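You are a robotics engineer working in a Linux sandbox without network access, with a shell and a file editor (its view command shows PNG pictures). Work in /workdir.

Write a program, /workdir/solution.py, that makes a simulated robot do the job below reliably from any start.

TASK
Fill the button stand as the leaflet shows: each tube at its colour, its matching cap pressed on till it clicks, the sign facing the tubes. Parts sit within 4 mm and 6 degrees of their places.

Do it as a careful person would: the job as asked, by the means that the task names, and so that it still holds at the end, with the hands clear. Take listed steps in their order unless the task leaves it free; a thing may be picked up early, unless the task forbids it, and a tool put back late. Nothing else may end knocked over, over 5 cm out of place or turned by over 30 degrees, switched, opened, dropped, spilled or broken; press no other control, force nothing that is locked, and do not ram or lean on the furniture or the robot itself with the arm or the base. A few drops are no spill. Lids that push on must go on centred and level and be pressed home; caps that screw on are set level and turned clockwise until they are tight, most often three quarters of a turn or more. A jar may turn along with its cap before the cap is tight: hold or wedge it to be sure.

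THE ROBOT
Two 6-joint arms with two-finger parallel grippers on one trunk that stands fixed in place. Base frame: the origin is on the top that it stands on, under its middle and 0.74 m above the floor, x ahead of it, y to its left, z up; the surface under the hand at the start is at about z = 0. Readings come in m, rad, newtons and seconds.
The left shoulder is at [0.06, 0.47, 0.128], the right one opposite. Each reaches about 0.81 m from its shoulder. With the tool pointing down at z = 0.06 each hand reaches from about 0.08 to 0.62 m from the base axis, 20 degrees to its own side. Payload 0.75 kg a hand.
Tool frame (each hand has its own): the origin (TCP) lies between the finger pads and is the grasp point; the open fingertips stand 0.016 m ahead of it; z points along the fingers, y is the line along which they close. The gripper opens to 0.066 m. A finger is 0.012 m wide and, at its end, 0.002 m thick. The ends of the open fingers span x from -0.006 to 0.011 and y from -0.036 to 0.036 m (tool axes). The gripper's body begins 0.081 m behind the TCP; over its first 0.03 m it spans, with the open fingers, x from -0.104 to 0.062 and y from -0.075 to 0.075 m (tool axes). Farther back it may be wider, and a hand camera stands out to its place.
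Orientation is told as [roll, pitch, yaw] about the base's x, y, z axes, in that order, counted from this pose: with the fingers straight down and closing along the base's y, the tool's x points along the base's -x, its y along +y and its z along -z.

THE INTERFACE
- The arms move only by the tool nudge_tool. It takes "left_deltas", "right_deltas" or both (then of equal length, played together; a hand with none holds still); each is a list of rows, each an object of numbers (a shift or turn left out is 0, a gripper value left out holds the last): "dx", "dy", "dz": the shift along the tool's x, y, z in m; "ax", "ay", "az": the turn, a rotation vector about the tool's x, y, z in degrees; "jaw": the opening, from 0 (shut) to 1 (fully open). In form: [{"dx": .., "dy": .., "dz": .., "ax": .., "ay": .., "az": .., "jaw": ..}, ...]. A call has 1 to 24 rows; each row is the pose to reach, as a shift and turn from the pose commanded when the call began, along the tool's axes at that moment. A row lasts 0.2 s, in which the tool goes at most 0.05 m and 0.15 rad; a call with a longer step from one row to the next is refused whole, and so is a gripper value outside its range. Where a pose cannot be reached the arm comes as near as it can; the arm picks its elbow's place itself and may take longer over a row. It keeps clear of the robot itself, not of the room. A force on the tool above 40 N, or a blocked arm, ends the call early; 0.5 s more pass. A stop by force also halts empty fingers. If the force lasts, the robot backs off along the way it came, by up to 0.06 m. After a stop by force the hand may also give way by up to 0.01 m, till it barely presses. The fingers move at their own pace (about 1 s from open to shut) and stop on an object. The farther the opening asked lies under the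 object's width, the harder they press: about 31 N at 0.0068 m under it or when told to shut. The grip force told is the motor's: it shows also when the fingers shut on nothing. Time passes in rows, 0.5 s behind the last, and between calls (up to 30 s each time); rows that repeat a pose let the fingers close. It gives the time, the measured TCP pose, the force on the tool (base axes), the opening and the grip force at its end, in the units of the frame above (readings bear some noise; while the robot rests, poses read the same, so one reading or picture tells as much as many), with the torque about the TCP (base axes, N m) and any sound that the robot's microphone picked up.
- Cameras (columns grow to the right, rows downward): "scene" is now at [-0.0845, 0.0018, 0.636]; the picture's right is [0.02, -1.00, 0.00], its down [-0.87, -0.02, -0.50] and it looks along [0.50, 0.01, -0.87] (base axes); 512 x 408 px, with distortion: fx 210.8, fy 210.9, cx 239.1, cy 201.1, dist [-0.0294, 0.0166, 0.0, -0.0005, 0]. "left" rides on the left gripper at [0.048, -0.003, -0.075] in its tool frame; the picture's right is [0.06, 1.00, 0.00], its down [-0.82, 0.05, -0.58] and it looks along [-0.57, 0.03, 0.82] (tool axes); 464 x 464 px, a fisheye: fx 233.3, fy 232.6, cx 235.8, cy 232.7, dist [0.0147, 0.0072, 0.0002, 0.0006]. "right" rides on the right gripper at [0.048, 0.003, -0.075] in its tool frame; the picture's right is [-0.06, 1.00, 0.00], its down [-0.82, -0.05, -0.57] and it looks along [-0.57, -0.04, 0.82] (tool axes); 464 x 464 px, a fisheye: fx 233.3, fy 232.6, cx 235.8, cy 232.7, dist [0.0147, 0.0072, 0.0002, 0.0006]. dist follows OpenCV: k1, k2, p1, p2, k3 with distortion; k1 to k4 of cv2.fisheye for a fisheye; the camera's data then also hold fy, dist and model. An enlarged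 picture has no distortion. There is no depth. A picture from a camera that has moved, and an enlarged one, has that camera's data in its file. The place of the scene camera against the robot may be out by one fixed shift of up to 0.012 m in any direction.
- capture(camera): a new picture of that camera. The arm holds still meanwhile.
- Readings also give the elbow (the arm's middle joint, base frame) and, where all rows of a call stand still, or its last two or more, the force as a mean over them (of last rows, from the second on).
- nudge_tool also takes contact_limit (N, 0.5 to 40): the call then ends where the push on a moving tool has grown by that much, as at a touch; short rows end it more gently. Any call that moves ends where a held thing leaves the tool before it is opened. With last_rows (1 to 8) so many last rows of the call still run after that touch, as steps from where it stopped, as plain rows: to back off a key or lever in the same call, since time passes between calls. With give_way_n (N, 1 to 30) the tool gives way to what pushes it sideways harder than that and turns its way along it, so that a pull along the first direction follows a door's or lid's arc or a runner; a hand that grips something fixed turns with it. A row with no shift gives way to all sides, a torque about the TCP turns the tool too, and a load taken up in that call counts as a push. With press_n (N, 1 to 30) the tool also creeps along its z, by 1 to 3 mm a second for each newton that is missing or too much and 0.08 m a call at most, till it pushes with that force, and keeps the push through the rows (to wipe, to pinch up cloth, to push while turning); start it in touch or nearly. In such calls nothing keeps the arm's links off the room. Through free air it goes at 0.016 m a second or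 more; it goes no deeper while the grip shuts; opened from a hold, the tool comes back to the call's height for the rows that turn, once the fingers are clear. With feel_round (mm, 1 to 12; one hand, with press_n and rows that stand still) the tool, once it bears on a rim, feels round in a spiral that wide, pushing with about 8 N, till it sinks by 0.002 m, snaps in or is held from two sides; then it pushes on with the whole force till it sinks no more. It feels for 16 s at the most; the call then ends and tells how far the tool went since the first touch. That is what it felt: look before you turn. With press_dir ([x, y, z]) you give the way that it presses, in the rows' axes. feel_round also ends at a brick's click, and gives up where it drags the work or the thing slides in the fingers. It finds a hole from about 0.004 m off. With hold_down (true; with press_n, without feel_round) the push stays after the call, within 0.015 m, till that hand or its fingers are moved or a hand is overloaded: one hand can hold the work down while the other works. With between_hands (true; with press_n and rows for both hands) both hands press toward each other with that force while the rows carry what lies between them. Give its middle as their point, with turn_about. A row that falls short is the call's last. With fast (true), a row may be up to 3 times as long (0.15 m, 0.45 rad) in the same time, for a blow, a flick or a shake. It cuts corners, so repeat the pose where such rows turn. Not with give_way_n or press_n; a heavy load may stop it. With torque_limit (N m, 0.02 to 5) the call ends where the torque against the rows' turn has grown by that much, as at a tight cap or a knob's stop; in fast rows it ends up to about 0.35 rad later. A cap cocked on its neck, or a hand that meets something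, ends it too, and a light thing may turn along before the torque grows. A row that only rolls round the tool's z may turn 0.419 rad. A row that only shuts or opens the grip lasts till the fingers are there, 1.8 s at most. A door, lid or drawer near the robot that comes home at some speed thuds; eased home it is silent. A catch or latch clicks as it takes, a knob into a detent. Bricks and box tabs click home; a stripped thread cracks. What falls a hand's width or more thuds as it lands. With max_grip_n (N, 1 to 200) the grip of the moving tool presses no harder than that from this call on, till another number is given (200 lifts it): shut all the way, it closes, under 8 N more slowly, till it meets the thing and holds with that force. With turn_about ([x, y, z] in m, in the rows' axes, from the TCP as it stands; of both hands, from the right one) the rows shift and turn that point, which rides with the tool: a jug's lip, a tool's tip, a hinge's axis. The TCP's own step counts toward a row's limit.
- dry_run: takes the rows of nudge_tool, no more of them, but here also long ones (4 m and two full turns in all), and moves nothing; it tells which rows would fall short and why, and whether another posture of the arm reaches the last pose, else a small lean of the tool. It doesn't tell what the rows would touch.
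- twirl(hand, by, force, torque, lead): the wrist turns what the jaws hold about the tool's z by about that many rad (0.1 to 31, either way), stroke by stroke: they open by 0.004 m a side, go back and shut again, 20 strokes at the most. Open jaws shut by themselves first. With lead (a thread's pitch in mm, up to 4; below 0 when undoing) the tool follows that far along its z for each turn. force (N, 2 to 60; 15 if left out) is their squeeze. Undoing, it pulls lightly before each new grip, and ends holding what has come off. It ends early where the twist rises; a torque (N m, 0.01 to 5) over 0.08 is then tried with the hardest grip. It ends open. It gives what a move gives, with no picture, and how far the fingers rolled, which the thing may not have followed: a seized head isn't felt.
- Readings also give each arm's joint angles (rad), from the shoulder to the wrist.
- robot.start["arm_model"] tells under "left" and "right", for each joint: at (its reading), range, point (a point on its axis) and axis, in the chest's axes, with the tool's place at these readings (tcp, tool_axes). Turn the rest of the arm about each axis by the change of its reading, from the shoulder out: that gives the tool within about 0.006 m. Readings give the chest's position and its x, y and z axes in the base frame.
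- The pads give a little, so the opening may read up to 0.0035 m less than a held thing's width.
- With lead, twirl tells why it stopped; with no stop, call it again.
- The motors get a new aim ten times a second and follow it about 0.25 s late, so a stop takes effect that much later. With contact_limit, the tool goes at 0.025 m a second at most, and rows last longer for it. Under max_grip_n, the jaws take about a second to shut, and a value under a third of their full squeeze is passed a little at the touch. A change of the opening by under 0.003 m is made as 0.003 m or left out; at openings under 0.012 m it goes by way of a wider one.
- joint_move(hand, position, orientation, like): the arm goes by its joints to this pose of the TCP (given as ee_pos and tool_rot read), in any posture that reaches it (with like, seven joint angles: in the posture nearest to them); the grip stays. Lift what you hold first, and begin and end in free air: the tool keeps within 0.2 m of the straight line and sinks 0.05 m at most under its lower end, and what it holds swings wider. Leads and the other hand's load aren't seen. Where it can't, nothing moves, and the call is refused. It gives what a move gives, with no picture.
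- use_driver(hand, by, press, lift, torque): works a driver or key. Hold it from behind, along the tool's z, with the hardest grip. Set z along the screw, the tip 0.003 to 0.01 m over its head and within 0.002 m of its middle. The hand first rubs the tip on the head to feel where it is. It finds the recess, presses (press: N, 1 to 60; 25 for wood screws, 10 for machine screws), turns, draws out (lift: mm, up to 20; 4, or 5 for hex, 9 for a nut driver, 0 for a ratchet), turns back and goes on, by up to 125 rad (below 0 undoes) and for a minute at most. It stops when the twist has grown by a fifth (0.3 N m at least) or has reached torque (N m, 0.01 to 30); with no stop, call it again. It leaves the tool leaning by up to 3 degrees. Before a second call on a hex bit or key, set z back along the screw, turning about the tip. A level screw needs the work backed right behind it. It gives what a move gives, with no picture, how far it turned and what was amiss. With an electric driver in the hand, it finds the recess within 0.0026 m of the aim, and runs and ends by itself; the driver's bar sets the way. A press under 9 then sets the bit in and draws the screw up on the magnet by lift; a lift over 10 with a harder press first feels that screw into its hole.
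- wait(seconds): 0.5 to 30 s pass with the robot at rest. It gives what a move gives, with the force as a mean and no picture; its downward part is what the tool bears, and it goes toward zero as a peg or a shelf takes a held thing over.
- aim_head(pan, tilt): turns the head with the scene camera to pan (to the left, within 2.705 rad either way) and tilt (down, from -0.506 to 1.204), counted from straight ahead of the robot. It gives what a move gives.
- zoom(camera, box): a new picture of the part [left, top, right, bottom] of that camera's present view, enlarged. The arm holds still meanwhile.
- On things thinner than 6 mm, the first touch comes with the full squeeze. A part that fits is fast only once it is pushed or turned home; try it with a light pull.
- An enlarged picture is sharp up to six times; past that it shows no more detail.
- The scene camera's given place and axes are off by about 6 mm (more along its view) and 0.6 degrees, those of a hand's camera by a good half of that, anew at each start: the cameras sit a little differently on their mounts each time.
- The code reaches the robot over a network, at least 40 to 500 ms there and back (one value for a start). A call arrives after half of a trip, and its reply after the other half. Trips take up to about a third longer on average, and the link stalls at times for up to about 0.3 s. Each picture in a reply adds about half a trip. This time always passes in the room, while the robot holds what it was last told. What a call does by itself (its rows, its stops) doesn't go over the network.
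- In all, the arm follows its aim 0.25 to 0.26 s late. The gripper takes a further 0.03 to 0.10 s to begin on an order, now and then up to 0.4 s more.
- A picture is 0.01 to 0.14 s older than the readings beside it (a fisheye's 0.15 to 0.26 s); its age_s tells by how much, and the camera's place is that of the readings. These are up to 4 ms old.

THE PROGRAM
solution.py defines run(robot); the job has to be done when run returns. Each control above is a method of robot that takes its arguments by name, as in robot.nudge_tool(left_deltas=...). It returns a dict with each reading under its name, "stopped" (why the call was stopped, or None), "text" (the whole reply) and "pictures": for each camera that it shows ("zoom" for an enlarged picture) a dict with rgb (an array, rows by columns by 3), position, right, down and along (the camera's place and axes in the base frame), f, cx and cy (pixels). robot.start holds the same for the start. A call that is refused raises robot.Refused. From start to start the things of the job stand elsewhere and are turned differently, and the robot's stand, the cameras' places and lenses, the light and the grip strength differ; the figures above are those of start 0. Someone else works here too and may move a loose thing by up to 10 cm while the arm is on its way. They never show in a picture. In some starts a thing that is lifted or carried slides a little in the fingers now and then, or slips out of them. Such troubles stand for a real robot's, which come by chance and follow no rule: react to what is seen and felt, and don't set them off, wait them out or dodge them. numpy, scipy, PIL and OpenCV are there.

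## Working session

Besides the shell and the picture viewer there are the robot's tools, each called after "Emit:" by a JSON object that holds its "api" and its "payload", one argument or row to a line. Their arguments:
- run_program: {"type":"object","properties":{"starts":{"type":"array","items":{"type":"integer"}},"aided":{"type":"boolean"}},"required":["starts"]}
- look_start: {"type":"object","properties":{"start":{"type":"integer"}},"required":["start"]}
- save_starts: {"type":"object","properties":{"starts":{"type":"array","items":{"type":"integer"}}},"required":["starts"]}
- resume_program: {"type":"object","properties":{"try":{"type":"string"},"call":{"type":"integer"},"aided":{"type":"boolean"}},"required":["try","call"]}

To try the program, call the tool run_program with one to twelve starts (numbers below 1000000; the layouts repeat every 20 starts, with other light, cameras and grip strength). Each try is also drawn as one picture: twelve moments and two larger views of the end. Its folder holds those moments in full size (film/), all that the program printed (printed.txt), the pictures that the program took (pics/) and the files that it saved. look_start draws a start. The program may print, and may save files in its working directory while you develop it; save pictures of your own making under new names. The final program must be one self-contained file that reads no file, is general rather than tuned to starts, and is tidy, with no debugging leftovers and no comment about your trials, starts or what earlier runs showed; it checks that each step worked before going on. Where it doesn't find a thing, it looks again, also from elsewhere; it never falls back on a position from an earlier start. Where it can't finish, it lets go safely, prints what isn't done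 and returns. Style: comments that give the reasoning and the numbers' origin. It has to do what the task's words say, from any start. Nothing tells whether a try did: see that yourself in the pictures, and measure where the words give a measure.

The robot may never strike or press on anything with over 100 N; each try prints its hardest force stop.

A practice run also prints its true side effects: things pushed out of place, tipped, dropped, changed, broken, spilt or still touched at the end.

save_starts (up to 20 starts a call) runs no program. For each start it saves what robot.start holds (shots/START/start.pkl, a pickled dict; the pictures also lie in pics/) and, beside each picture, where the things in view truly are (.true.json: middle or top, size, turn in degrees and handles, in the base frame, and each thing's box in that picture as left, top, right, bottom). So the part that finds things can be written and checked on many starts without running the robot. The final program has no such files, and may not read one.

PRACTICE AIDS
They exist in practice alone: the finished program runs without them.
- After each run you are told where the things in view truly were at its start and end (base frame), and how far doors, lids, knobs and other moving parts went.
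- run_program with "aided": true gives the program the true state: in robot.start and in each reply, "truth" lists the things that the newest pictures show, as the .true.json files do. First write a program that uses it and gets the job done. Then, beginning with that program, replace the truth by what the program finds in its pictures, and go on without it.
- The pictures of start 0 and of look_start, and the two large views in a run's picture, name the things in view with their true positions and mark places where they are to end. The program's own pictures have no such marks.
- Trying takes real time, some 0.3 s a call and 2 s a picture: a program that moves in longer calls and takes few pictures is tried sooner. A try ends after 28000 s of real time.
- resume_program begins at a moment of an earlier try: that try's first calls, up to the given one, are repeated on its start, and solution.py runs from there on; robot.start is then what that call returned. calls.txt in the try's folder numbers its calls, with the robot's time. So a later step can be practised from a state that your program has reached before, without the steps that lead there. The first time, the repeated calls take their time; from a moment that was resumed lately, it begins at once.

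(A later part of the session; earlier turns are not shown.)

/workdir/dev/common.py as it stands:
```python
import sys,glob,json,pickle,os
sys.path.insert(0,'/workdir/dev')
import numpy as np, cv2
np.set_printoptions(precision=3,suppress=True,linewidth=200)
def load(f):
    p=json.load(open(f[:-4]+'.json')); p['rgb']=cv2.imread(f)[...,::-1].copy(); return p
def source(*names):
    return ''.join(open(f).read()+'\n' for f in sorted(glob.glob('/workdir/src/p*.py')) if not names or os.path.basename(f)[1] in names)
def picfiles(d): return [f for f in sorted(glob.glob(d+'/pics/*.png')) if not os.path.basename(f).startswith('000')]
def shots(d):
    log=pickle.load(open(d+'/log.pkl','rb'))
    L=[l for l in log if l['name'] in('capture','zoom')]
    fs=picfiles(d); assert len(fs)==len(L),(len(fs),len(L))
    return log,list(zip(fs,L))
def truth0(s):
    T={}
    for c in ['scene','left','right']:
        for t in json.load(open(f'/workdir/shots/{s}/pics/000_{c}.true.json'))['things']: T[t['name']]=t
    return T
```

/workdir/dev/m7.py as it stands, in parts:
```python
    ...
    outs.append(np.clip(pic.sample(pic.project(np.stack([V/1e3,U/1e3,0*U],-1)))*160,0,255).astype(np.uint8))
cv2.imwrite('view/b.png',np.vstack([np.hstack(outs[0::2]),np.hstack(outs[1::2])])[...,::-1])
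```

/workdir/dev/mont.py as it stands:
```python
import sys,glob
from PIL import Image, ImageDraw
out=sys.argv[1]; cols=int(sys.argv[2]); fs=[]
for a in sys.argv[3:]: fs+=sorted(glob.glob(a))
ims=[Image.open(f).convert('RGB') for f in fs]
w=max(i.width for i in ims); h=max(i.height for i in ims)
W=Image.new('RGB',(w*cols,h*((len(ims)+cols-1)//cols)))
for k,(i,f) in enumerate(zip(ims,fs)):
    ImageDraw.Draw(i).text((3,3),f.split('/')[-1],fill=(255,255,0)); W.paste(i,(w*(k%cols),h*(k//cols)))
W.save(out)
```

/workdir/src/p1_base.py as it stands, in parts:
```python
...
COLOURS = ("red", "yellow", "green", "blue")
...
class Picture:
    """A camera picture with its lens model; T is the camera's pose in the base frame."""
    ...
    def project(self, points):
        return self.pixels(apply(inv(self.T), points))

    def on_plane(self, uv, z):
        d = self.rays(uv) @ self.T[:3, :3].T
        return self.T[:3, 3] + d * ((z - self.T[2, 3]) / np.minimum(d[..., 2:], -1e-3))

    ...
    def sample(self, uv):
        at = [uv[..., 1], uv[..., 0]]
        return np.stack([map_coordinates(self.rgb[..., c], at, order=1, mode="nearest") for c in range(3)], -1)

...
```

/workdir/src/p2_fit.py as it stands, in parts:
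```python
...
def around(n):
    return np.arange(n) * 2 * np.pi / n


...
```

View /workdir/start0/pics/000_scene.png

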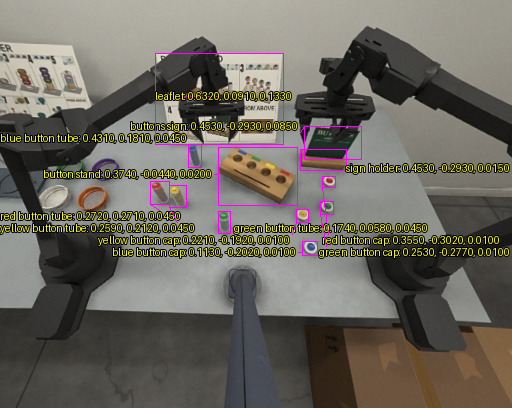

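```bash
cd /workdir; ls runs/005_start0/pics runs/007_start2/pics | tr '\n' ' '; cat shots/0/pics/000_scene.true.json | head -c 2500; cat dev/e3.py
```

```text
runs/005_start0/pics: 000_left.json 000_left.png 000_right.json 000_right.png 000_scene.json 000_scene.png 003_scene.json 003_scene.png 004_zoom.json 004_zoom.png 005_zoom.json 005_zoom.png 006_zoom.json 006_zoom.png 007_zoom.json 007_zoom.png 009_left.json 009_left.png 011_left.json 011_left.png 014_left.json 014_left.png 016_left.json 016_left.png 018_left.json 018_left.png 022_right.json 022_right.png 024_right.json 024_right.png 027_right.json 027_right.png 029_right.json 029_right.png 031_right.json 031_right.png  runs/007_start2/pics: 000_left.json 000_left.png 000_right.json 000_right.png 000_scene.json 000_scene.png 005_left.json 005_left.png 006_left.json 006_left.png 009_left.json 009_left.png 013_right.json 013_right.png 014_right.json 014_right.png 016_right.json 016_right.png 024_left.json 024_left.png 025_zoom.json 025_zoom.png 029_left.json 029_left.png 032_left.json 032_left.png 033_zoom.json 033_zoom.png 036_left.json 036_left.png 038_left.json 038_left.png 043_left.json 043_left.png 045_zoom.json 045_zoom.png 046_scene.json 046_scene.png 047_zoom.json 047_zoom.png 049_left.json 049_left.png 051_left.json 051_left.png 054_left.json 054_left.png 055_zoom.json 055_zoom.png 059_scene.json 059_scene.png 060_zoom.json 060_zoom.png 065_left.json 065_left.png 066_zoom.json 066_zoom.png 070_left.json 070_left.png 072_left.json 072_left.png 073_zoom.json 073_zoom.png 076_left.json 076_left.png 078_left.json 078_left.png 083_left.json 083_left.png 084_zoom.json 084_zoom.png 085_scene.json 085_scene.png 086_zoom.json 086_zoom.png 088_left.json 088_left.png 090_left.json 090_left.png 093_left.json 093_left.png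 094_zoom.json 094_zoom.png 097_scene.json 097_scene.png 098_zoom.json 098_zoom.png 104_right.json 104_right.png 105_zoom.json 105_zoom.png 109_right.json 109_right.png 111_right.json 111_right.png 112_zoom.json 112_zoom.png 114_right.json 114_right.png 115_right.json 115_right.png 116_zoom.json 116_zoom.png 119_right.json 119_right.png 121_right.json 121_right.png 122_zoom.json 122_zoom.png 123_scene.json 123_scene.png 124_zoom.json 124_zoom.png 126_right.json 126_right.png 134_right.json 134_right.png 137_right.json 137_right.png 140_right.json 140_right.png 141_zoom.json 141_zoom.png 144_scene.json 144_scene.png 145_zoom.json 145_zoom.png 151_right.json 151_right.png 152_zoom.json 152_zoom.png 155_right.json 155_right.png 157_right.json 157_right.png 158_zoom.json 158_zoom.png 161_right.json 161_right.png 162_right.json 162_right.png 163_zoom.json 163_zoom.png 165_right.json 165_right.png 169_right.json 169_right.png 170_zoom.json 170_zoom.png 171_scene.json 171_scene.png 172_zoom.json 172_zoom.png 174_right.json 174_right.png 182_right.json 182_right.png 185_right.json 185_right.png 187_right.json 187_right.png 188_zoom.json 188_zoom.png 192_scene.json 192_scene.png 193_zoom.json 193_zoom.png {"time_s": 0.0, "things": [{"name": "button stand", "centre": [0.374, -0.044, 0.02], "size": [0.25, 0.11, 0.04], "yaw": 59.0, "tilt": 0, "foot_top_z": [0.0, 0.04], "box": [218, 147, 297, 205]}, {"name": "red button tube", "centre": [0.272, 0.271, 0.045], "size": [0.032, 0.032, 0.09], "yaw": 178.0, "tilt": 0, "foot_top_z": [0.0, 0.09], "box": [150, 181, 169, 204]}, {"name": "yellow button tube", "centre": [0.259, 0.212, 0.045], "size": [0.032, 0.032, 0.09], "yaw": 80.0, "tilt": 0, "foot_top_z": [0.0, 0.09], "box": [169, 185, 186, 207]}, {"name": "green button tube", "centre": [0.174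, 0.058, 0.045], "size": [0.032, 0.032, 0.09], "yaw": 1.0, "tilt": 0, "foot_top_z": [0.0, 0.09], "box": [218, 211, 230, 233]}, {"name": "blue button tube", "centre": [0.431, 0.181, 0.045], "size": [0.032, 0.032, 0.09], "yaw": -19.0, "tilt": 0, "foot_top_z": [0.0, 0.09], "box": [188, 144, 201, 167]}, {"name": "buttons sign", "centre": [0.453, -0.293, 0.085], "size": [0.14, 0.004, 0.16], "yaw": -95.0, "tilt": 0, "foot_top_z": [0.005, 0.165], "box": [304, 126, 361, 159]}, {"name": "red button cap", "centre": [0.355, -0.302, 0.01], "size": [0.038, 0.038, 0.019], "yaw": -96.0, "tilt": 0, "foot_top_z": [0.0, 0.019], "box": [322, 176, 335, 187]}, {"name": "yellow button cap", "centre": [0.221, -0.192, 0.01], "size": [0.038, 0.038, 0.019], "yaw": -1.0, "tilt": 0, "foot_top_z": [0.0, 0.019], "box": [296, 209, 308, 222]}, {"name": "green button cap", "centre": [0.253, -0.277, 0.01], "size": [0.038, 0.038, 0.019], "yaw": -143.0, "tilt": 0, "foot_top_z": [0.0, 0.019], "box": [320, 201, 333, 214]}, {"name": "blue button cap", "centre": [0.113, -0.202, 0.01], "size": [0.038, 0.038, 0.019], "yaw": 154.0, "tilt": 0, "foot_top_z": [0.0, 0.019], "box": [302, 241, 317, 255]}, {"name": "leaflet", "centre": [0.632, 0.091, 0.133], "size": [0.42, 0.193, 0.265], "yaw": -88.0, "tilt": 0, "foot_top_z": [0.0, 0.265], "box": [155, 53, 283, 144]}, {"name": "sign holder", "centre": [0.453, -0.293, 0.015], "size": [0.16, 0.06, 0.03], "yaw": -95.0, "tilt": 0, "foot_top_z": [0.0, 0.03], "box": [300, 149, 346, 170]}]}def run(robot):
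    x=XX(robot)
    for h in ('left','right'): x.cmd[h]=(x.cmd[h][0],R0)
    x.park()
    c=np.array(x.truth['button stand']['centre'])
    for h in ('left','right'):
        p=np.r_[c[:2],0.15]; S=shoulder(h); u=unit((p-S)*[1,1,0]); p=p-0.03*u
        az=np.degrees(np.arctan2(u[1],u[0]))
        x.move(h,p+[0,0,.05],tool(az,15)); x.move(h,p,tool(az,15),step=0.01)
        q0=ik(h,pose(p,tool(az,15)))
        if h=='left':
          for j in range(6):
            s=''
            for k in [1,2,3,4,5,6,7,8,6,4,3,2,1,0,-1,-2,-3,-4,-2,-1,0,1,2]:
                q=q0.copy(); q[j]+=0.004*k; T=fk(h,q)
                x.move(h,T[:3,3],T[:3,:3]); qm=ik(h,pose(*x.pose(h)))
                s+=' %d:%.1f'%(4*k,1000*(qm[j]-q0[j]))
                if k in(8,-4) : x.call('capture',camera=h,tag='cal')
            print(j,s)
        side=np.cross(Z,u); c0=p.copy()
        for k in range(6):
            x.move(h,c0+0.015*Z+0.012*side,step=0.01); x.move(h,c0+0.012*Z,step=0.004); x.move(h,c0,step=0.004)
            e=p-x.pose(h)[0]; print('approach',k,(np.array([e@u,e@side,e[2]])*1000).round(1),x.err(h)[1].round(2)); c0=c0+e
            x.call('capture',camera=h,tag='cal')
        c0=c0-e
        for k in range(1,7):
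            x.move(h,c0-0.005*k*Z,step=0.003)
            e=p-0.005*k*Z-x.pose(h)[0]; print('down',k,(np.array([e@u,e@side,e[2]])*1000).round(1),x.err(h)[1].round(2),x.r[h+'_contact_force'])
            x.call('capture',camera=h,tag='cal')
        x.call('wait',seconds=5);e=p-0.005*k*Z-x.pose(h)[0]; print('waited',(np.array([e@u,e@side,e[2]])*1000).round(1))
        x.move(h,p+[0,0,.06]); x.park()
    x.save()
```

```bash
cd /workdir; python3 dev/mont.py view/a.png 2 runs/005_start2/pics/003_scene.png runs/005_start2/pics/004_zoom.png runs/005_start2/pics/005_zoom.png runs/005_start2/pics/007_zoom.png; python3 -c "
from PIL import Image
print(Image.open('view/a.png').size)"; cat runs/005_start2/pics/004_zoom.json; cat dev/explib.py | head -80
```

```text
(1024, 820)
{"position": [-0.0806, -0.0002, 0.6399], "right": [-0.0015, -1.0, 0.0], "down": [-0.8407, 0.0013, -0.5414], "along": [0.5414, -0.0008, -0.8407], "f": 530.1, "cx": 443.2, "cy": 183.2, "age_s": 0.033}import numpy as np, pickle, time
from scipy.spatial.transform import Rotation as Ro
R0=np.diag([-1.,1,-1])
np.set_printoptions(precision=4,suppress=True,linewidth=200)
def rot(rpy): return Ro.from_euler('xyz',rpy).as_matrix()@R0
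def tool(az,tilt=0):
    return Ro.from_euler('z',az,degrees=True).as_matrix()@Ro.from_euler('y',-tilt,degrees=True).as_matrix()@R0
class X:
    def __init__(s,robot):
        s.rb=robot; s.r=robot.start; s.log=[]; s.n=0
        s.cmd={h:s.pose(h) for h in ('left','right')}
        s.truth={t['name']:t for t in robot.start.get('truth',[])}
    def pose(s,h): return np.array(s.r[h+'_ee_pos']),rot(s.r[h+'_tool_rot'])
    def call(s,name,tag='',**kw):
        r=getattr(s.rb,name)(**kw); s.n+=1
        if 'clock' in r: s.r=r
        for t in r.get('truth',[]): s.truth[t['name']]=t
        s.log.append(dict(n=s.n,name=name,tag=tag,kw=kw,r={k:v for k,v in r.items() if k!='pictures'},state={k:v for k,v in s.r.items() if k not in('pictures','truth')},cmd=dict(s.cmd)))
        return r
    def rows(s,h,p,R,n,jaw=None):
        p0,Q=s.cmd[h]
        d=Q.T@(np.array(p)-p0); w=Ro.from_matrix(Q.T@R).as_rotvec(degrees=True)
        s.cmd[h]=(np.array(p,float),R)
        out=[]
        for k in range(1,n+1):
            f=k/n
            row=dict(dx=d[0]*f,dy=d[1]*f,dz=d[2]*f,ax=w[0]*f,ay=w[1]*f,az=w[2]*f)
            if jaw is not None: row['jaw']=jaw
            out.append(row)
        return out
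    def need(s,h,p,R,step=0.04):
        p0,Q=s.cmd[h]
        return int(max(1,np.ceil(np.linalg.norm(np.array(p)-p0)/step),np.ceil(Ro.from_matrix(Q.T@R).magnitude()/0.14)))
    def move(s,h,p,R=None,jaw=None,step=0.04,tag='',hold=0,**kw):
        if R is None: R=s.cmd[h][1]
        n=min(24-hold,s.need(h,p,R,step)); rows=s.rows(h,p,R,n,jaw); rows+=rows[-1:]*hold
        r=s.call('nudge_tool',tag,**{h+'_deltas':rows},**kw)
        if r['stopped']: print('STOPPED',r['stopped'])
        return r
    def park(s):
        a=([0.28,0.44,0.28],R0); b=([0.25,-0.47,0.3],R0)
        n=max(s.need('left',*a),s.need('right',*b))
        s.call('nudge_tool',left_deltas=s.rows('left',*a,n),right_deltas=s.rows('right',*b,n))
    def err(s,h):
        p,R=s.pose(h); c,Q=s.cmd[h]
        return (p-c)*1000, Ro.from_matrix(R@Q.T).as_rotvec(degrees=True)
    def save(s): pickle.dump(s.log,open('log.pkl','wb'))
```

View /workdir/view/a.png

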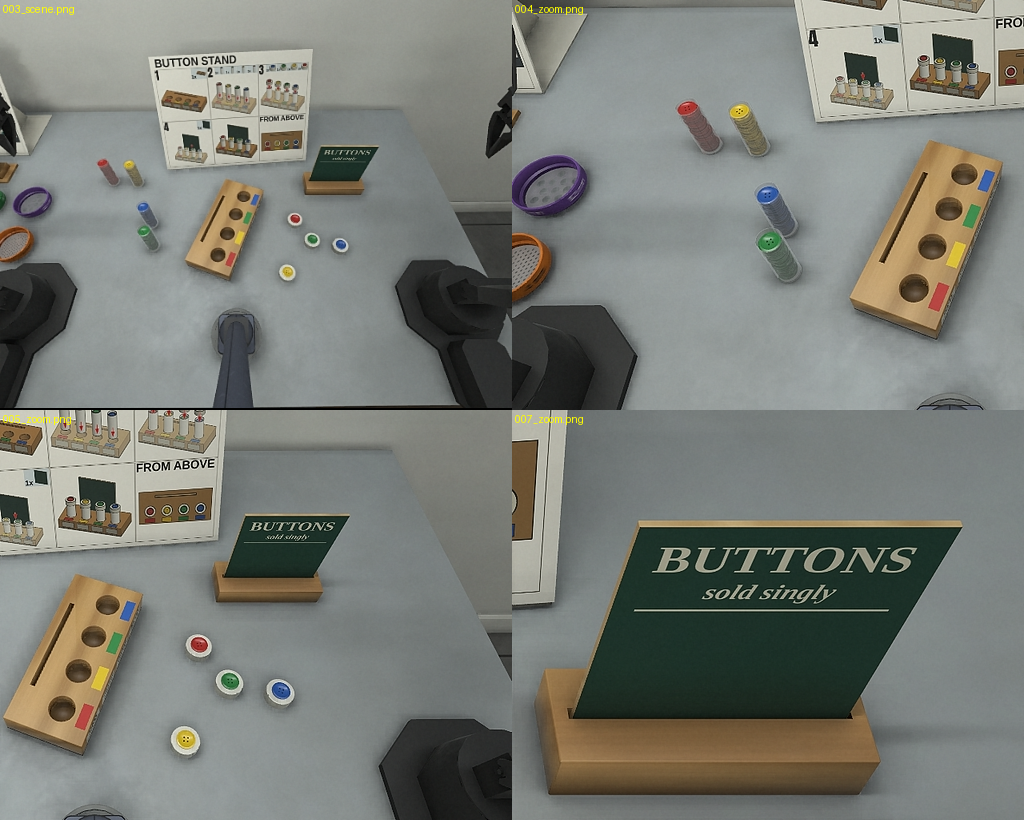

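```bash
cd /workdir; d=runs/007_start2/pics; python3 dev/mont.py view/a.png 4 $d/024_left.png $d/032_left.png $d/043_left.png $d/054_left.png $d/065_left.png $d/072_left.png $d/083_left.png $d/093_left.png $d/104_right.png $d/111_right.png $d/121_right.png $d/161_right.png
```

```text
(no output)
```

View /workdir/view/a.png

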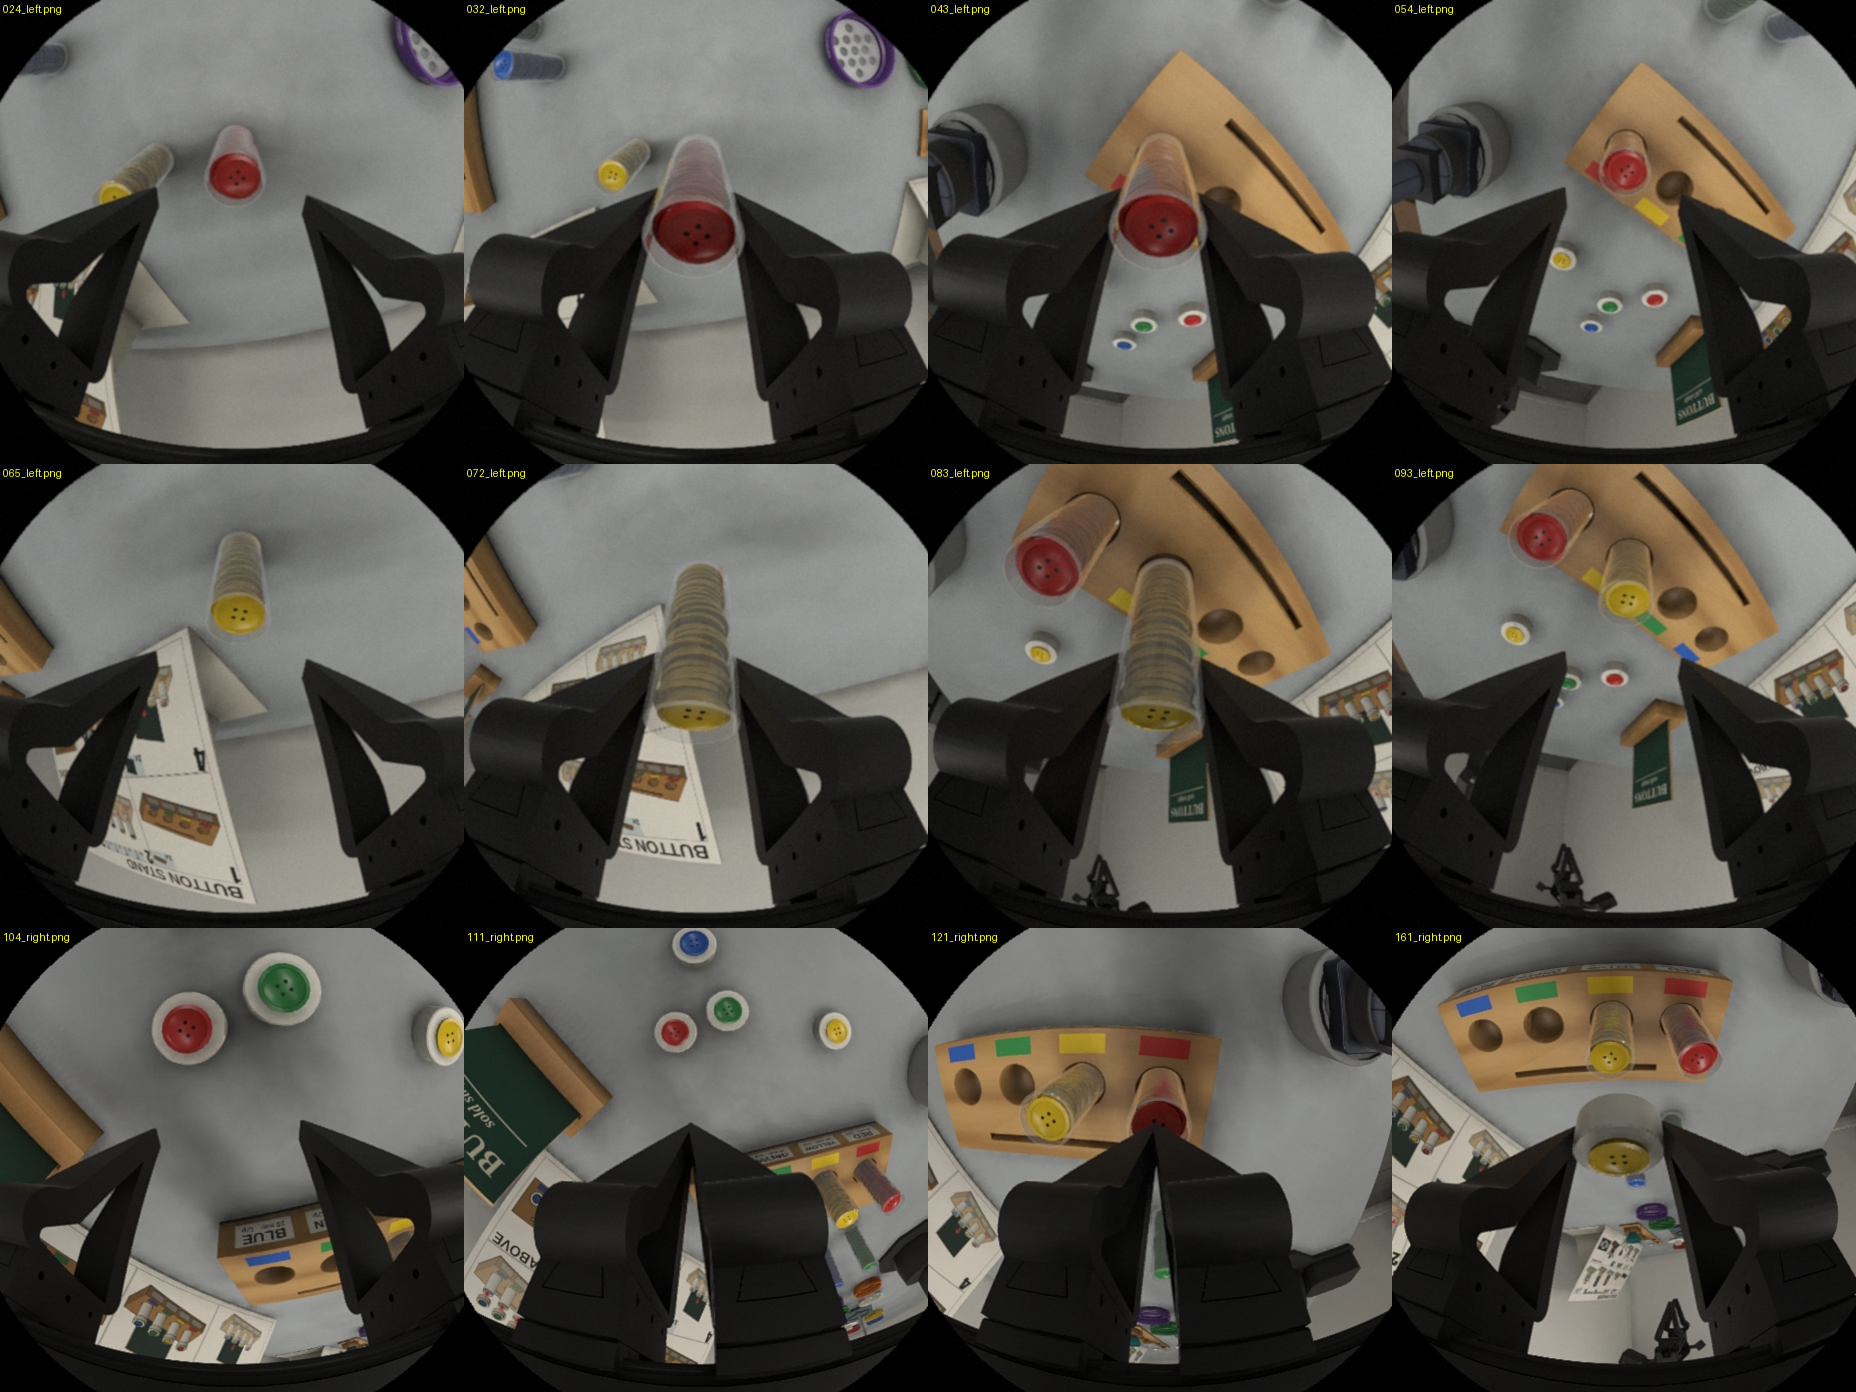

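```bash
cd /workdir; cat > dev/v1.py <<'E'
from common import *
d='runs/007_start2/pics/'
ims=[]
for n in ('025_zoom','033_zoom','045_zoom','066_zoom','073_zoom','084_zoom'):
    im=cv2.imread(d+n+'.png').astype(np.float32)
    g=cv2.GaussianBlur(im,(0,0),1.2)
    gx=cv2.Sobel(g,-1,1,0)/8; gy=cv2.Sobel(g,-1,0,1)/8
    m=np.sqrt((gx**2+gy**2).sum(-1))
    ims.append(np.vstack([np.clip(im*1.3,0,255),np.repeat(np.clip(m*40,0,255)[...,None],3,-1)]))
cv2.imwrite('view/a.png',np.hstack(ims[:3])); cv2.imwrite('view/b.png',np.hstack(ims[3:]))
E
python3 dev/v1.py
```

```text
[ WARN:0@0.119] global loadsave.cpp:1063 imwrite_ Unsupported depth image for selected encoder is fallbacked to CV_8U.
```

View /workdir/view/a.png

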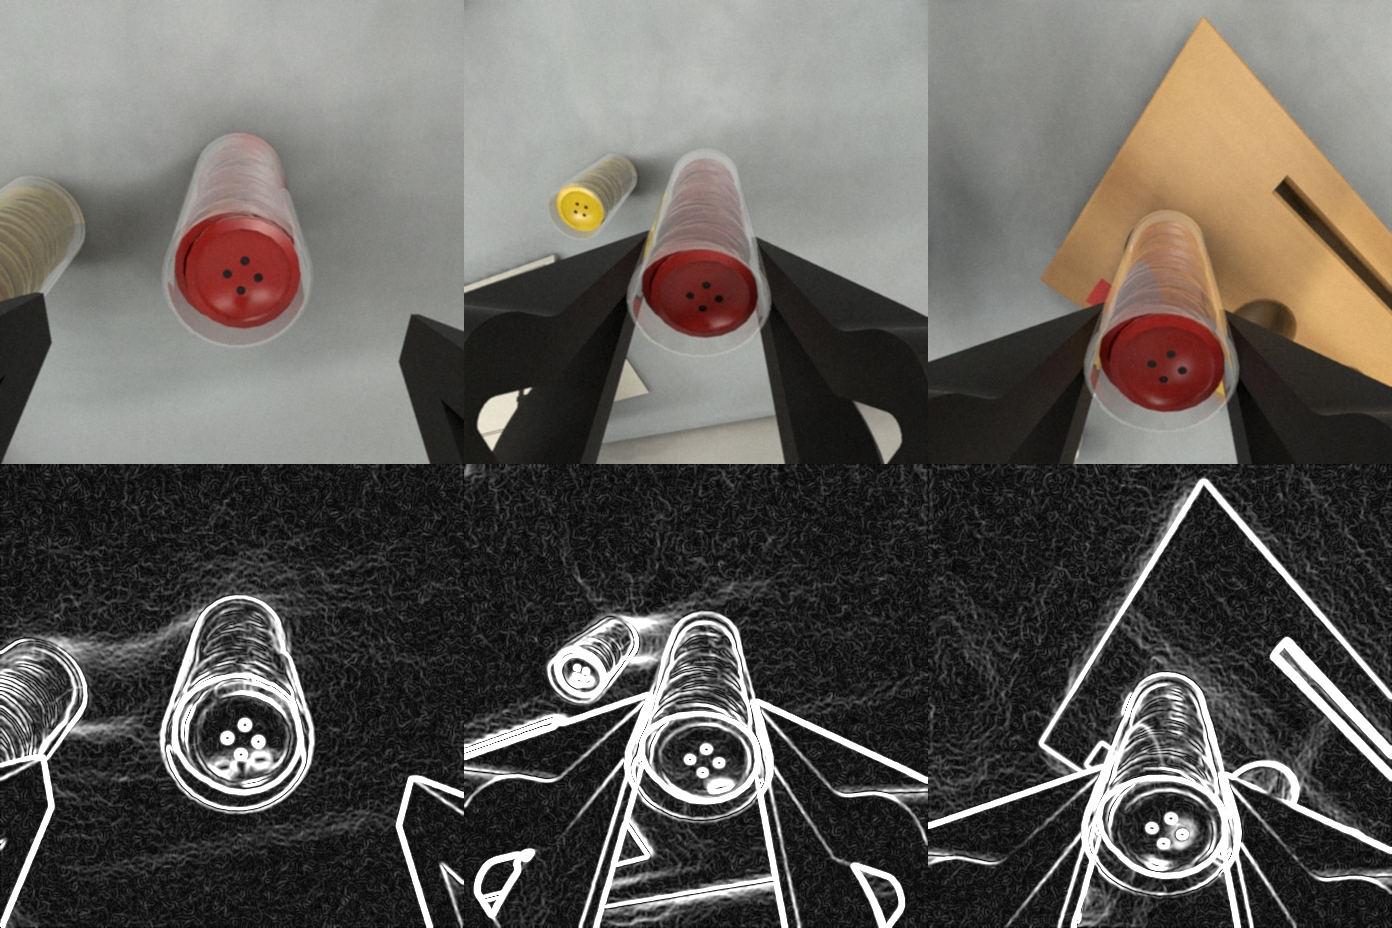

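View /workdir/view/b.png

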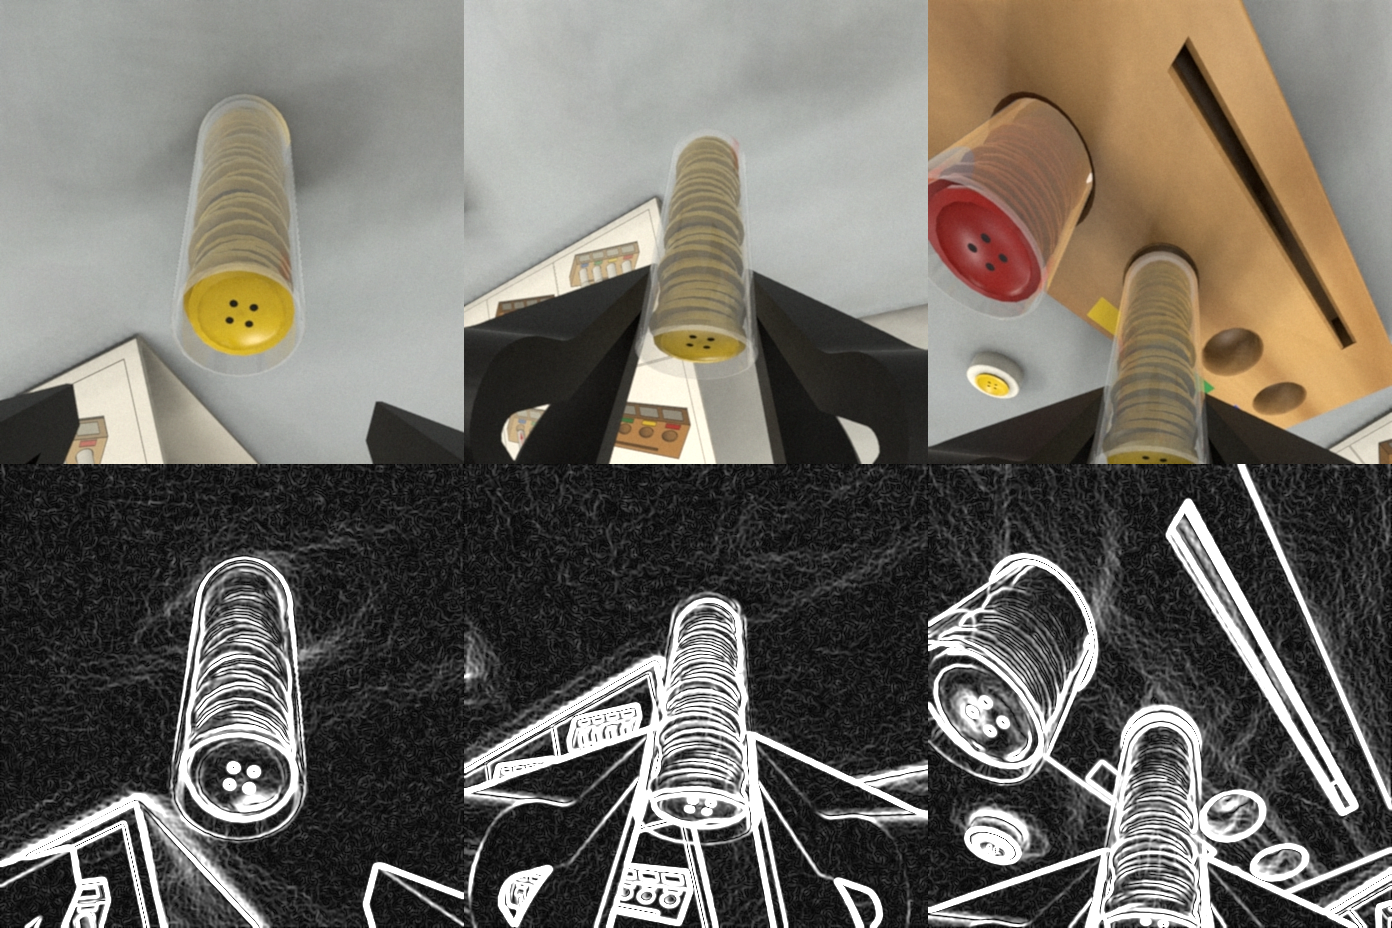

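```bash
cd /workdir; cat > dev/v2.py <<'E'
from common import *
log=pickle.load(open('runs/007_start2/log.pkl','rb'))
last=None
for l in log:
    for t in l['r'].get('truth',[]):
        if t['name']=='red button cap' and t['centre']!=last:
            last=t['centre']; print('cap',l['n'],l['name'],last,l['state']['right_ee_pos'],l['state']['clock'])
for l in log[96:106]+log[170:190]:
    s=l['state']
    if l['name']=='nudge_tool': print(l['n'],{k:v for k,v in l['kw'].items() if 'deltas' not in k and k!='press_dir'},s['clock'],s['right_ee_pos'],s['right_tool_rot'],s['right_contact_force'],s['right_opening'],l['r']['stopped'],[x for x in l['r']['text'].split('\n') if not x.startswith(('left','right','chest','head','clock'))])
print(log[175]['r'].keys())
import pickle
print(pickle.load(open('shots/0/start.pkl','rb'))['arm_model']['left'])
E
python3 dev/v2.py
```

```text
cap 1 nudge_tool [0.275, -0.153, 0.01] [0.3455, -0.0661, 0.222] 2.8
cap 84 nudge_tool [0.265, -0.201, 0.01] [0.2759, -0.1369, 0.0644] 138.0
98 {} 155.6 [0.1619, 0.0537, 0.1342] [0.022, -0.038, 1.403] [0.2, 0.5, 1.3] 0.0 None []
100 {} 158.1 [0.1654, 0.0492, 0.1245] [0.024, -0.019, 1.395] [1.1, 3.0, 0.7] 0.0 None []
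105 {'contact_limit': 4} 160.9 [0.1649, 0.0497, 0.1196] [0.028, -0.026, 1.393] [-0.7, -1.9, -0.2] 0.0 stopped in row 6 (right hand): the force on the tool changed by as much as was asked; the commanded pose now lies on the row's line, as far along as the tool got ["stopped in row 6 (right hand): the force on the tool changed by as much as was asked; the commanded pose now lies on the row's line, as far along as the tool got"]Traceback (most recent call last):
  File "/workdir/dev/v2.py", line 11, in <module>
    print(log[175]['r'].keys())
          ~~~^^^^^
IndexError: list index out of range
```

```bash
cd /workdir; cat > dev/v2.py <<'E'
from common import *
log=pickle.load(open('runs/007_start2/log.pkl','rb'))
for l in log[78:90]+log[140:]:
    s=l['state']
    if l['name']=='nudge_tool': print(l['n'],{k:v for k,v in l['kw'].items() if 'deltas' not in k and k!='press_dir'},s['clock'],s['right_ee_pos'],s['right_tool_rot'],s['right_contact_force'],s['right_opening'],[x[:150] for x in l['r']['text'].split('\n') if not x.startswith(('left','right','chest','head','clock'))])
print(log[-1]['r'].keys(),log[-5]['r'].keys())
print(pickle.load(open('shots/0/start.pkl','rb'))['arm_model']['left'])
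E
python3 dev/v2.py
```

```text
79 {} 127.0 [0.284, -0.4417, 0.2666] [0.06, -0.019, 0.037] [0.3, 0.1, -0.9] 0.066 []
82 {} 130.8 [0.2755, -0.1502, 0.1841] [0.014, -0.009, 0.99] [-1.7, -2.5, -0.5] 0.066 []
83 {} 136.3 [0.273, -0.1358, 0.0773] [0.016, -0.037, 0.998] [1.2, 0.7, 0.9] 0.066 []
84 {} 138.0 [0.2759, -0.1369, 0.0644] [0.021, -0.046, 0.998] [-0.3, 1.1, 1.2] 0.066 []
85 {} 140.2 [0.2755, -0.146, 0.058] [0.016, -0.022, 0.99] [0.6, 0.9, 1.4] 0.066 []
88 {'contact_limit': 8} 143.3 [0.2758, -0.1451, 0.0193] [0.017, -0.022, 0.991] [0.3, 1.1, 0.7] 0.066 []
89 {} 145.0 [0.2752, -0.1454, 0.0183] [0.021, -0.024, 0.995] [0.0, -0.2, 0.7] 0.0 []
142 {} 215.4 [0.218, 0.0234, 0.1264] [0.009, -0.421, 1.272] [0.9, 1.9, 0.8] 0.037 []
143 {} 218.1 [0.2196, 0.0239, 0.1318] [0.011, -0.419, 1.269] [0.5, 2.7, 0.6] 0.037 []
148 {'contact_limit': 4} 222.3 [0.2211, 0.0251, 0.1116] [0.012, -0.45, 1.264] [-0.9, -0.1, 3.3] 0.037 ["stopped in row 13 (right hand): the force on the tool changed by as much as was asked; the commanded pose now lies on the row's line, as far along as "]
150 {'press_n': 5} 224.4 [0.2214, 0.0267, 0.1121] [0.014, -0.461, 1.262] [0.0, 0.1, 5.7] 0.037 []
151 {'press_n': 10} 226.3 [0.2219, 0.0287, 0.1108] [0.014, -0.476, 1.26] [-0.3, -0.6, 10.3] 0.037 ['heard: snap']
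152 {'press_n': 15} 228.2 [0.2219, 0.0293, 0.1107] [0.014, -0.491, 1.26] [-1.8, -5.7, 15.6] 0.037 []
153 {'press_n': 20} 230.0 [0.223, 0.0299, 0.0951] [0.014, -0.489, 1.258] [-0.2, -0.1, 10.0] 0.034 []
154 {'press_n': 25} 231.8 [0.2241, 0.035, 0.0804] [0.014, -0.525, 1.258] [-0.9, -1.5, 17.7] 0.0297 []
155 {'press_n': 30} 233.7 [0.2257, 0.0395, 0.0647] [0.014, -0.551, 1.26] [0.8, 1.7, 20.0] 0.0263 []
157 {} 235.2 [0.2254, 0.0392, 0.0635] [0.014, -0.55, 1.26] [0.9, 3.6, 19.8] 0.0259 []
158 {} 236.9 [0.2239, 0.0387, 0.0611] [0.012, -0.543, 1.262] [0.7, 1.6, 19.6] 0.049 []
160 {} 240.8 [0.2182, 0.0147, 0.132] [0.012, -0.306, 1.274] [0.5, -1.2, -2.3] 0.0519 []
163 {} 242.9 [0.2202, 0.0232, 0.22] [0.014, -0.424, 1.267] [0.2, 0.2, -1.6] 0.0519 []
164 {} 247.2 [0.2801, -0.4359, 0.2653] [0.079, -0.019, 0.04] [-1.7, 0.6, -2.2] 0.0519 []
dict_keys(['stopped', 'text', '5.67 times; it has an f, cx and cy of its own', 'truth']) dict_keys(['stopped', 'text', '2.09 times; it has an f, cx and cy of its own', 'truth'])
{'at': [0.94195, 0.47857, 0.0, 0.90705, 0.00035, 1.77901, 0.93497], 'range': [[-3.05433, 3.05433], [-1.81514, 1.22173], [0.0, 0.0], [0.03491, 3.10669], [-3.05433, 3.05433], [-1.8326, 2.19911], [-3.05433, 3.05433]], 'point': [[0.06, 0.47, -0.048], [0.06, 0.47, 0.0], [0.06, 0.47, 0.0], [0.1723, 0.3155, 0.2389], [0.288, 0.1565, 0.2757], [0.3458, 0.077, 0.2941], [0.3443, 0.079, 0.1894]], 'axis': [[0.0, 0.0, -1.0], [0.8087, 0.5882, 0.0], [0.0, 0.0, 0.0], [0.8087, 0.5882, 0.0], [-0.5781, 0.7949, -0.1841], [0.8088, 0.5881, -0.0004], [0.0139, -0.0185, 0.9997]], 'slides': [False, False, False, False, False, False, False], 'tcp': [0.3431, 0.0807, 0.0944], 'tool_axes': [[-0.9999, 0.0063, 0.0133], [0.0065, 0.9998, 0.0184], [-0.0131, 0.0185, -0.9997]]}
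```

```bash
cd /workdir; cat > dev/v3.py <<'E'
from common import *
exec(source('1','2'))
for s in range(10):
    log,sh=shots(f'runs/005_start{s}'); T=truth0(s)
    full=Picture(load(sh[0][0]))
    zs=[Picture(load(f),full.white) for f,l in sh[1:3]]
    if s<2: print([ (l['kw'],load(f)['rgb'].shape) for f,l in sh[1:5]])
    out=''
    for c,name in enumerate(COLOURS):
        for kind,pic,z in (('tube',zs[0],.083),('cap',zs[1],.019)):
            p=np.r_[T[f'{name} button {kind}']['centre'][:2],z]
            n,lab,st,ce=cv2.connectedComponentsWithStats((pic.labels==c).astype(np.uint8))
            d=np.linalg.norm(ce-pic.project(p),axis=1)+1e3*(st[:,4]<40); d[0]=1e9; k=d.argmin()
            q=pic.on_plane(ce[k],z)
            ring=np.median(pic.sample(pic.project(q+0.0158*np.stack([np.cos(around(16)),np.sin(around(16)),np.zeros(16)],1))),0)
            tr=np.median(pic.sample(pic.project(q-np.linspace(.03,.07,6)[:,None]*Z)),0)
            ar=st[k,4]/cv2.contourArea(pic.project(q+0.0125*np.stack([np.cos(around(32)),np.sin(around(32)),np.zeros(32)],1)).astype(np.float32))
            out+=f' {kind[0]}{name[0]} a{ar:.2f} r{ring.min():.2f}'+(f' {tr.round(2)}' if kind=='tube' else '')
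    lf=T['leaflet']; c=np.array(lf['centre'])
    px=full.sample(full.project(c+np.random.uniform(-.07,.07,(200,3))*[0,2,1])).min(-1)
    print(s,out,'leaf',np.percentile(px,[50,90]).round(2),'wall',np.percentile(full.rgb[:40].min(-1),[50,99]).round(2))
E
python3 dev/v3.py
```

```text
[({'camera': 'scene', 'box': [82, 129, 249, 289]}, (410, 512, 3)), ({'camera': 'scene', 'box': [228, 114, 385, 289]}, (410, 512, 3)), ({'camera': 'scene', 'box': [203, 151, 300, 227]}, (410, 512, 3)), ({'camera': 'scene', 'box': [286, 130, 360, 185]}, (410, 512, 3))]
0  tr a1.01 r0.93 [0.69 0.56 0.57] cr a0.92 r1.29 ty a1.05 r0.92 [0.76 0.69 0.56] cy a0.92 r1.31 tg a0.85 r0.99 [0.62 0.68 0.65] cg a0.78 r1.30 tb a0.99 r0.84 [0.55 0.57 0.68] cb a0.82 r1.39 leaf [1.19 1.32] wall [1.11 1.18]
[({'camera': 'scene', 'box': [54, 117, 251, 305]}, (410, 512, 3)), ({'camera': 'scene', 'box': [226, 99, 410, 305]}, (410, 512, 3)), ({'camera': 'scene', 'box': [182, 162, 257, 269]}, (410, 512, 3)), ({'camera': 'scene', 'box': [286, 149, 373, 207]}, (410, 512, 3))]
1  tr a0.90 r1.01 [0.67 0.53 0.52] cr a0.81 r1.33 ty a0.92 r0.92 [0.71 0.65 0.51] cy a0.88 r1.29 tg a0.80 r0.94 [0.54 0.6  0.56] cg a0.76 r1.29 tb a0.82 r0.96 [0.52 0.55 0.65] cb a0.85 r1.22 leaf [1.2  1.32] wall [1.09 1.21]
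2  tr a0.98 r0.95 [0.73 0.58 0.58] cr a0.94 r1.27 ty a1.14 r0.86 [0.8  0.72 0.56] cy a0.92 r1.32 tg a0.88 r0.82 [0.58 0.65 0.59] cg a0.79 r1.27 tb a0.88 r0.94 [0.55 0.57 0.64] cb a0.87 r1.28 leaf [1.05 1.28] wall [1.1  1.18]
3  tr a0.89 r0.96 [0.65 0.5  0.5 ] cr a0.84 r1.35 ty a1.07 r0.88 [0.74 0.67 0.51] cy a0.86 r1.38 tg a0.85 r0.92 [0.53 0.58 0.53] cg a0.74 r1.22 tb a0.95 r0.96 [0.51 0.53 0.62] cb a0.75 r1.39 leaf [1.19 1.31] wall [1.06 1.13]
4  tr a1.01 r0.95 [0.72 0.56 0.56] cr a0.93 r1.37 ty a0.93 r0.93 [0.76 0.69 0.54] cy a0.86 r1.42 tg a0.81 r1.00 [0.6  0.65 0.61] cg a0.82 r1.31 tb a0.99 r0.97 [0.56 0.59 0.69] cb a0.87 r1.35 leaf [1.26 1.35] wall [1.11 1.2 ]
5  tr a0.89 r0.97 [0.68 0.55 0.54] cr a0.80 r1.35 ty a1.03 r0.90 [0.7  0.65 0.52] cy a0.86 r1.38 tg a0.83 r0.93 [0.56 0.64 0.58] cg a0.75 r1.22 tb a0.87 r0.92 [0.54 0.58 0.67] cb a0.75 r1.34 leaf [1.15 1.33] wall [1.05 1.34]
6  tr a1.10 r0.91 [0.66 0.52 0.52] cr a0.97 r1.32 ty a1.12 r0.88 [0.72 0.66 0.52] cy a0.95 r1.30 tg a0.94 r0.93 [0.52 0.59 0.53] cg a0.85 r1.24 tb a0.92 r0.93 [0.52 0.55 0.63] cb a0.89 r1.31 leaf [1.1  1.27] wall [1.03 1.11]
7  tr a0.92 r0.95 [0.64 0.5  0.5 ] cr a0.77 r1.31 ty a1.03 r0.87 [0.68 0.63 0.47] cy a0.83 r1.31 tg a0.87 r0.93 [0.62 0.79 0.66] cg a0.77 r1.19 tb a0.83 r0.95 [0.48 0.51 0.58] cb a0.72 r1.32 leaf [1.19 1.35] wall [1.13 1.25]
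8  tr a1.02 r0.94 [0.64 0.52 0.52] cr a0.94 r1.32 ty a1.22 r0.81 [0.71 0.65 0.51] cy a0.93 r1.30 tg a0.85 r0.95 [0.53 0.6  0.54] cg a0.86 r1.27 tb a0.94 r0.77 [0.51 0.53 0.62] cb a0.88 r1.27 leaf [1.22 1.35] wall [1.06 1.15]
9  tr a1.00 r0.86 [0.65 0.51 0.51] cr a0.85 r1.30 ty a1.06 r0.91 [0.72 0.65 0.51] cy a0.89 r1.33 tg a0.87 r0.87 [0.53 0.59 0.55] cg a0.77 r1.22 tb a0.86 r0.96 [0.52 0.55 0.66] cb a0.82 r1.24 leaf [1.09 1.32] wall [1.08 1.19]
```

```bash
cd /workdir; cat runs/007_start2/pics/024_left.json; echo; cat runs/007_start2/pics/025_zoom.json; echo; cat > dev/v4.py <<'E'
from common import *
d='runs/007_start2/pics/'
ims=[]
for n,c,r in (('025_zoom',(238,240),130),('033_zoom',(238,255),130),('045_zoom',(238,320),130),('073_zoom',(238,260),140)):
    im=cv2.imread(d+n+'.png')
    ims.append(cv2.resize(np.clip(im[c[1]-r:c[1]+r,c[0]-85:c[0]+85]*1.4,0,255).astype(np.uint8),(459,720),interpolation=cv2.INTER_CUBIC))
cv2.imwrite('view/a.png',np.hstack(ims))
E
python3 dev/v4.py
```

```text
{"position": [0.368, 0.3657, 0.1999], "right": [0.247, 0.9683, -0.0366], "down": [0.7981, -0.1819, 0.5744], "along": [0.5496, -0.1711, -0.8178], "f": 233.3, "cx": 235.8, "cy": 232.7, "fy": 232.6, "dist": [0.0147, 0.0072, 0.0002, 0.0006], "model": "fisheye", "age_s": 0.197}
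{"position": [0.368, 0.3657, 0.1999], "right": [0.247, 0.9683, -0.0366], "down": [0.7981, -0.1819, 0.5744], "along": [0.5496, -0.1711, -0.8178], "f": 549.7, "cx": 238.8, "cy": 405.9, "age_s": 0.193}
```

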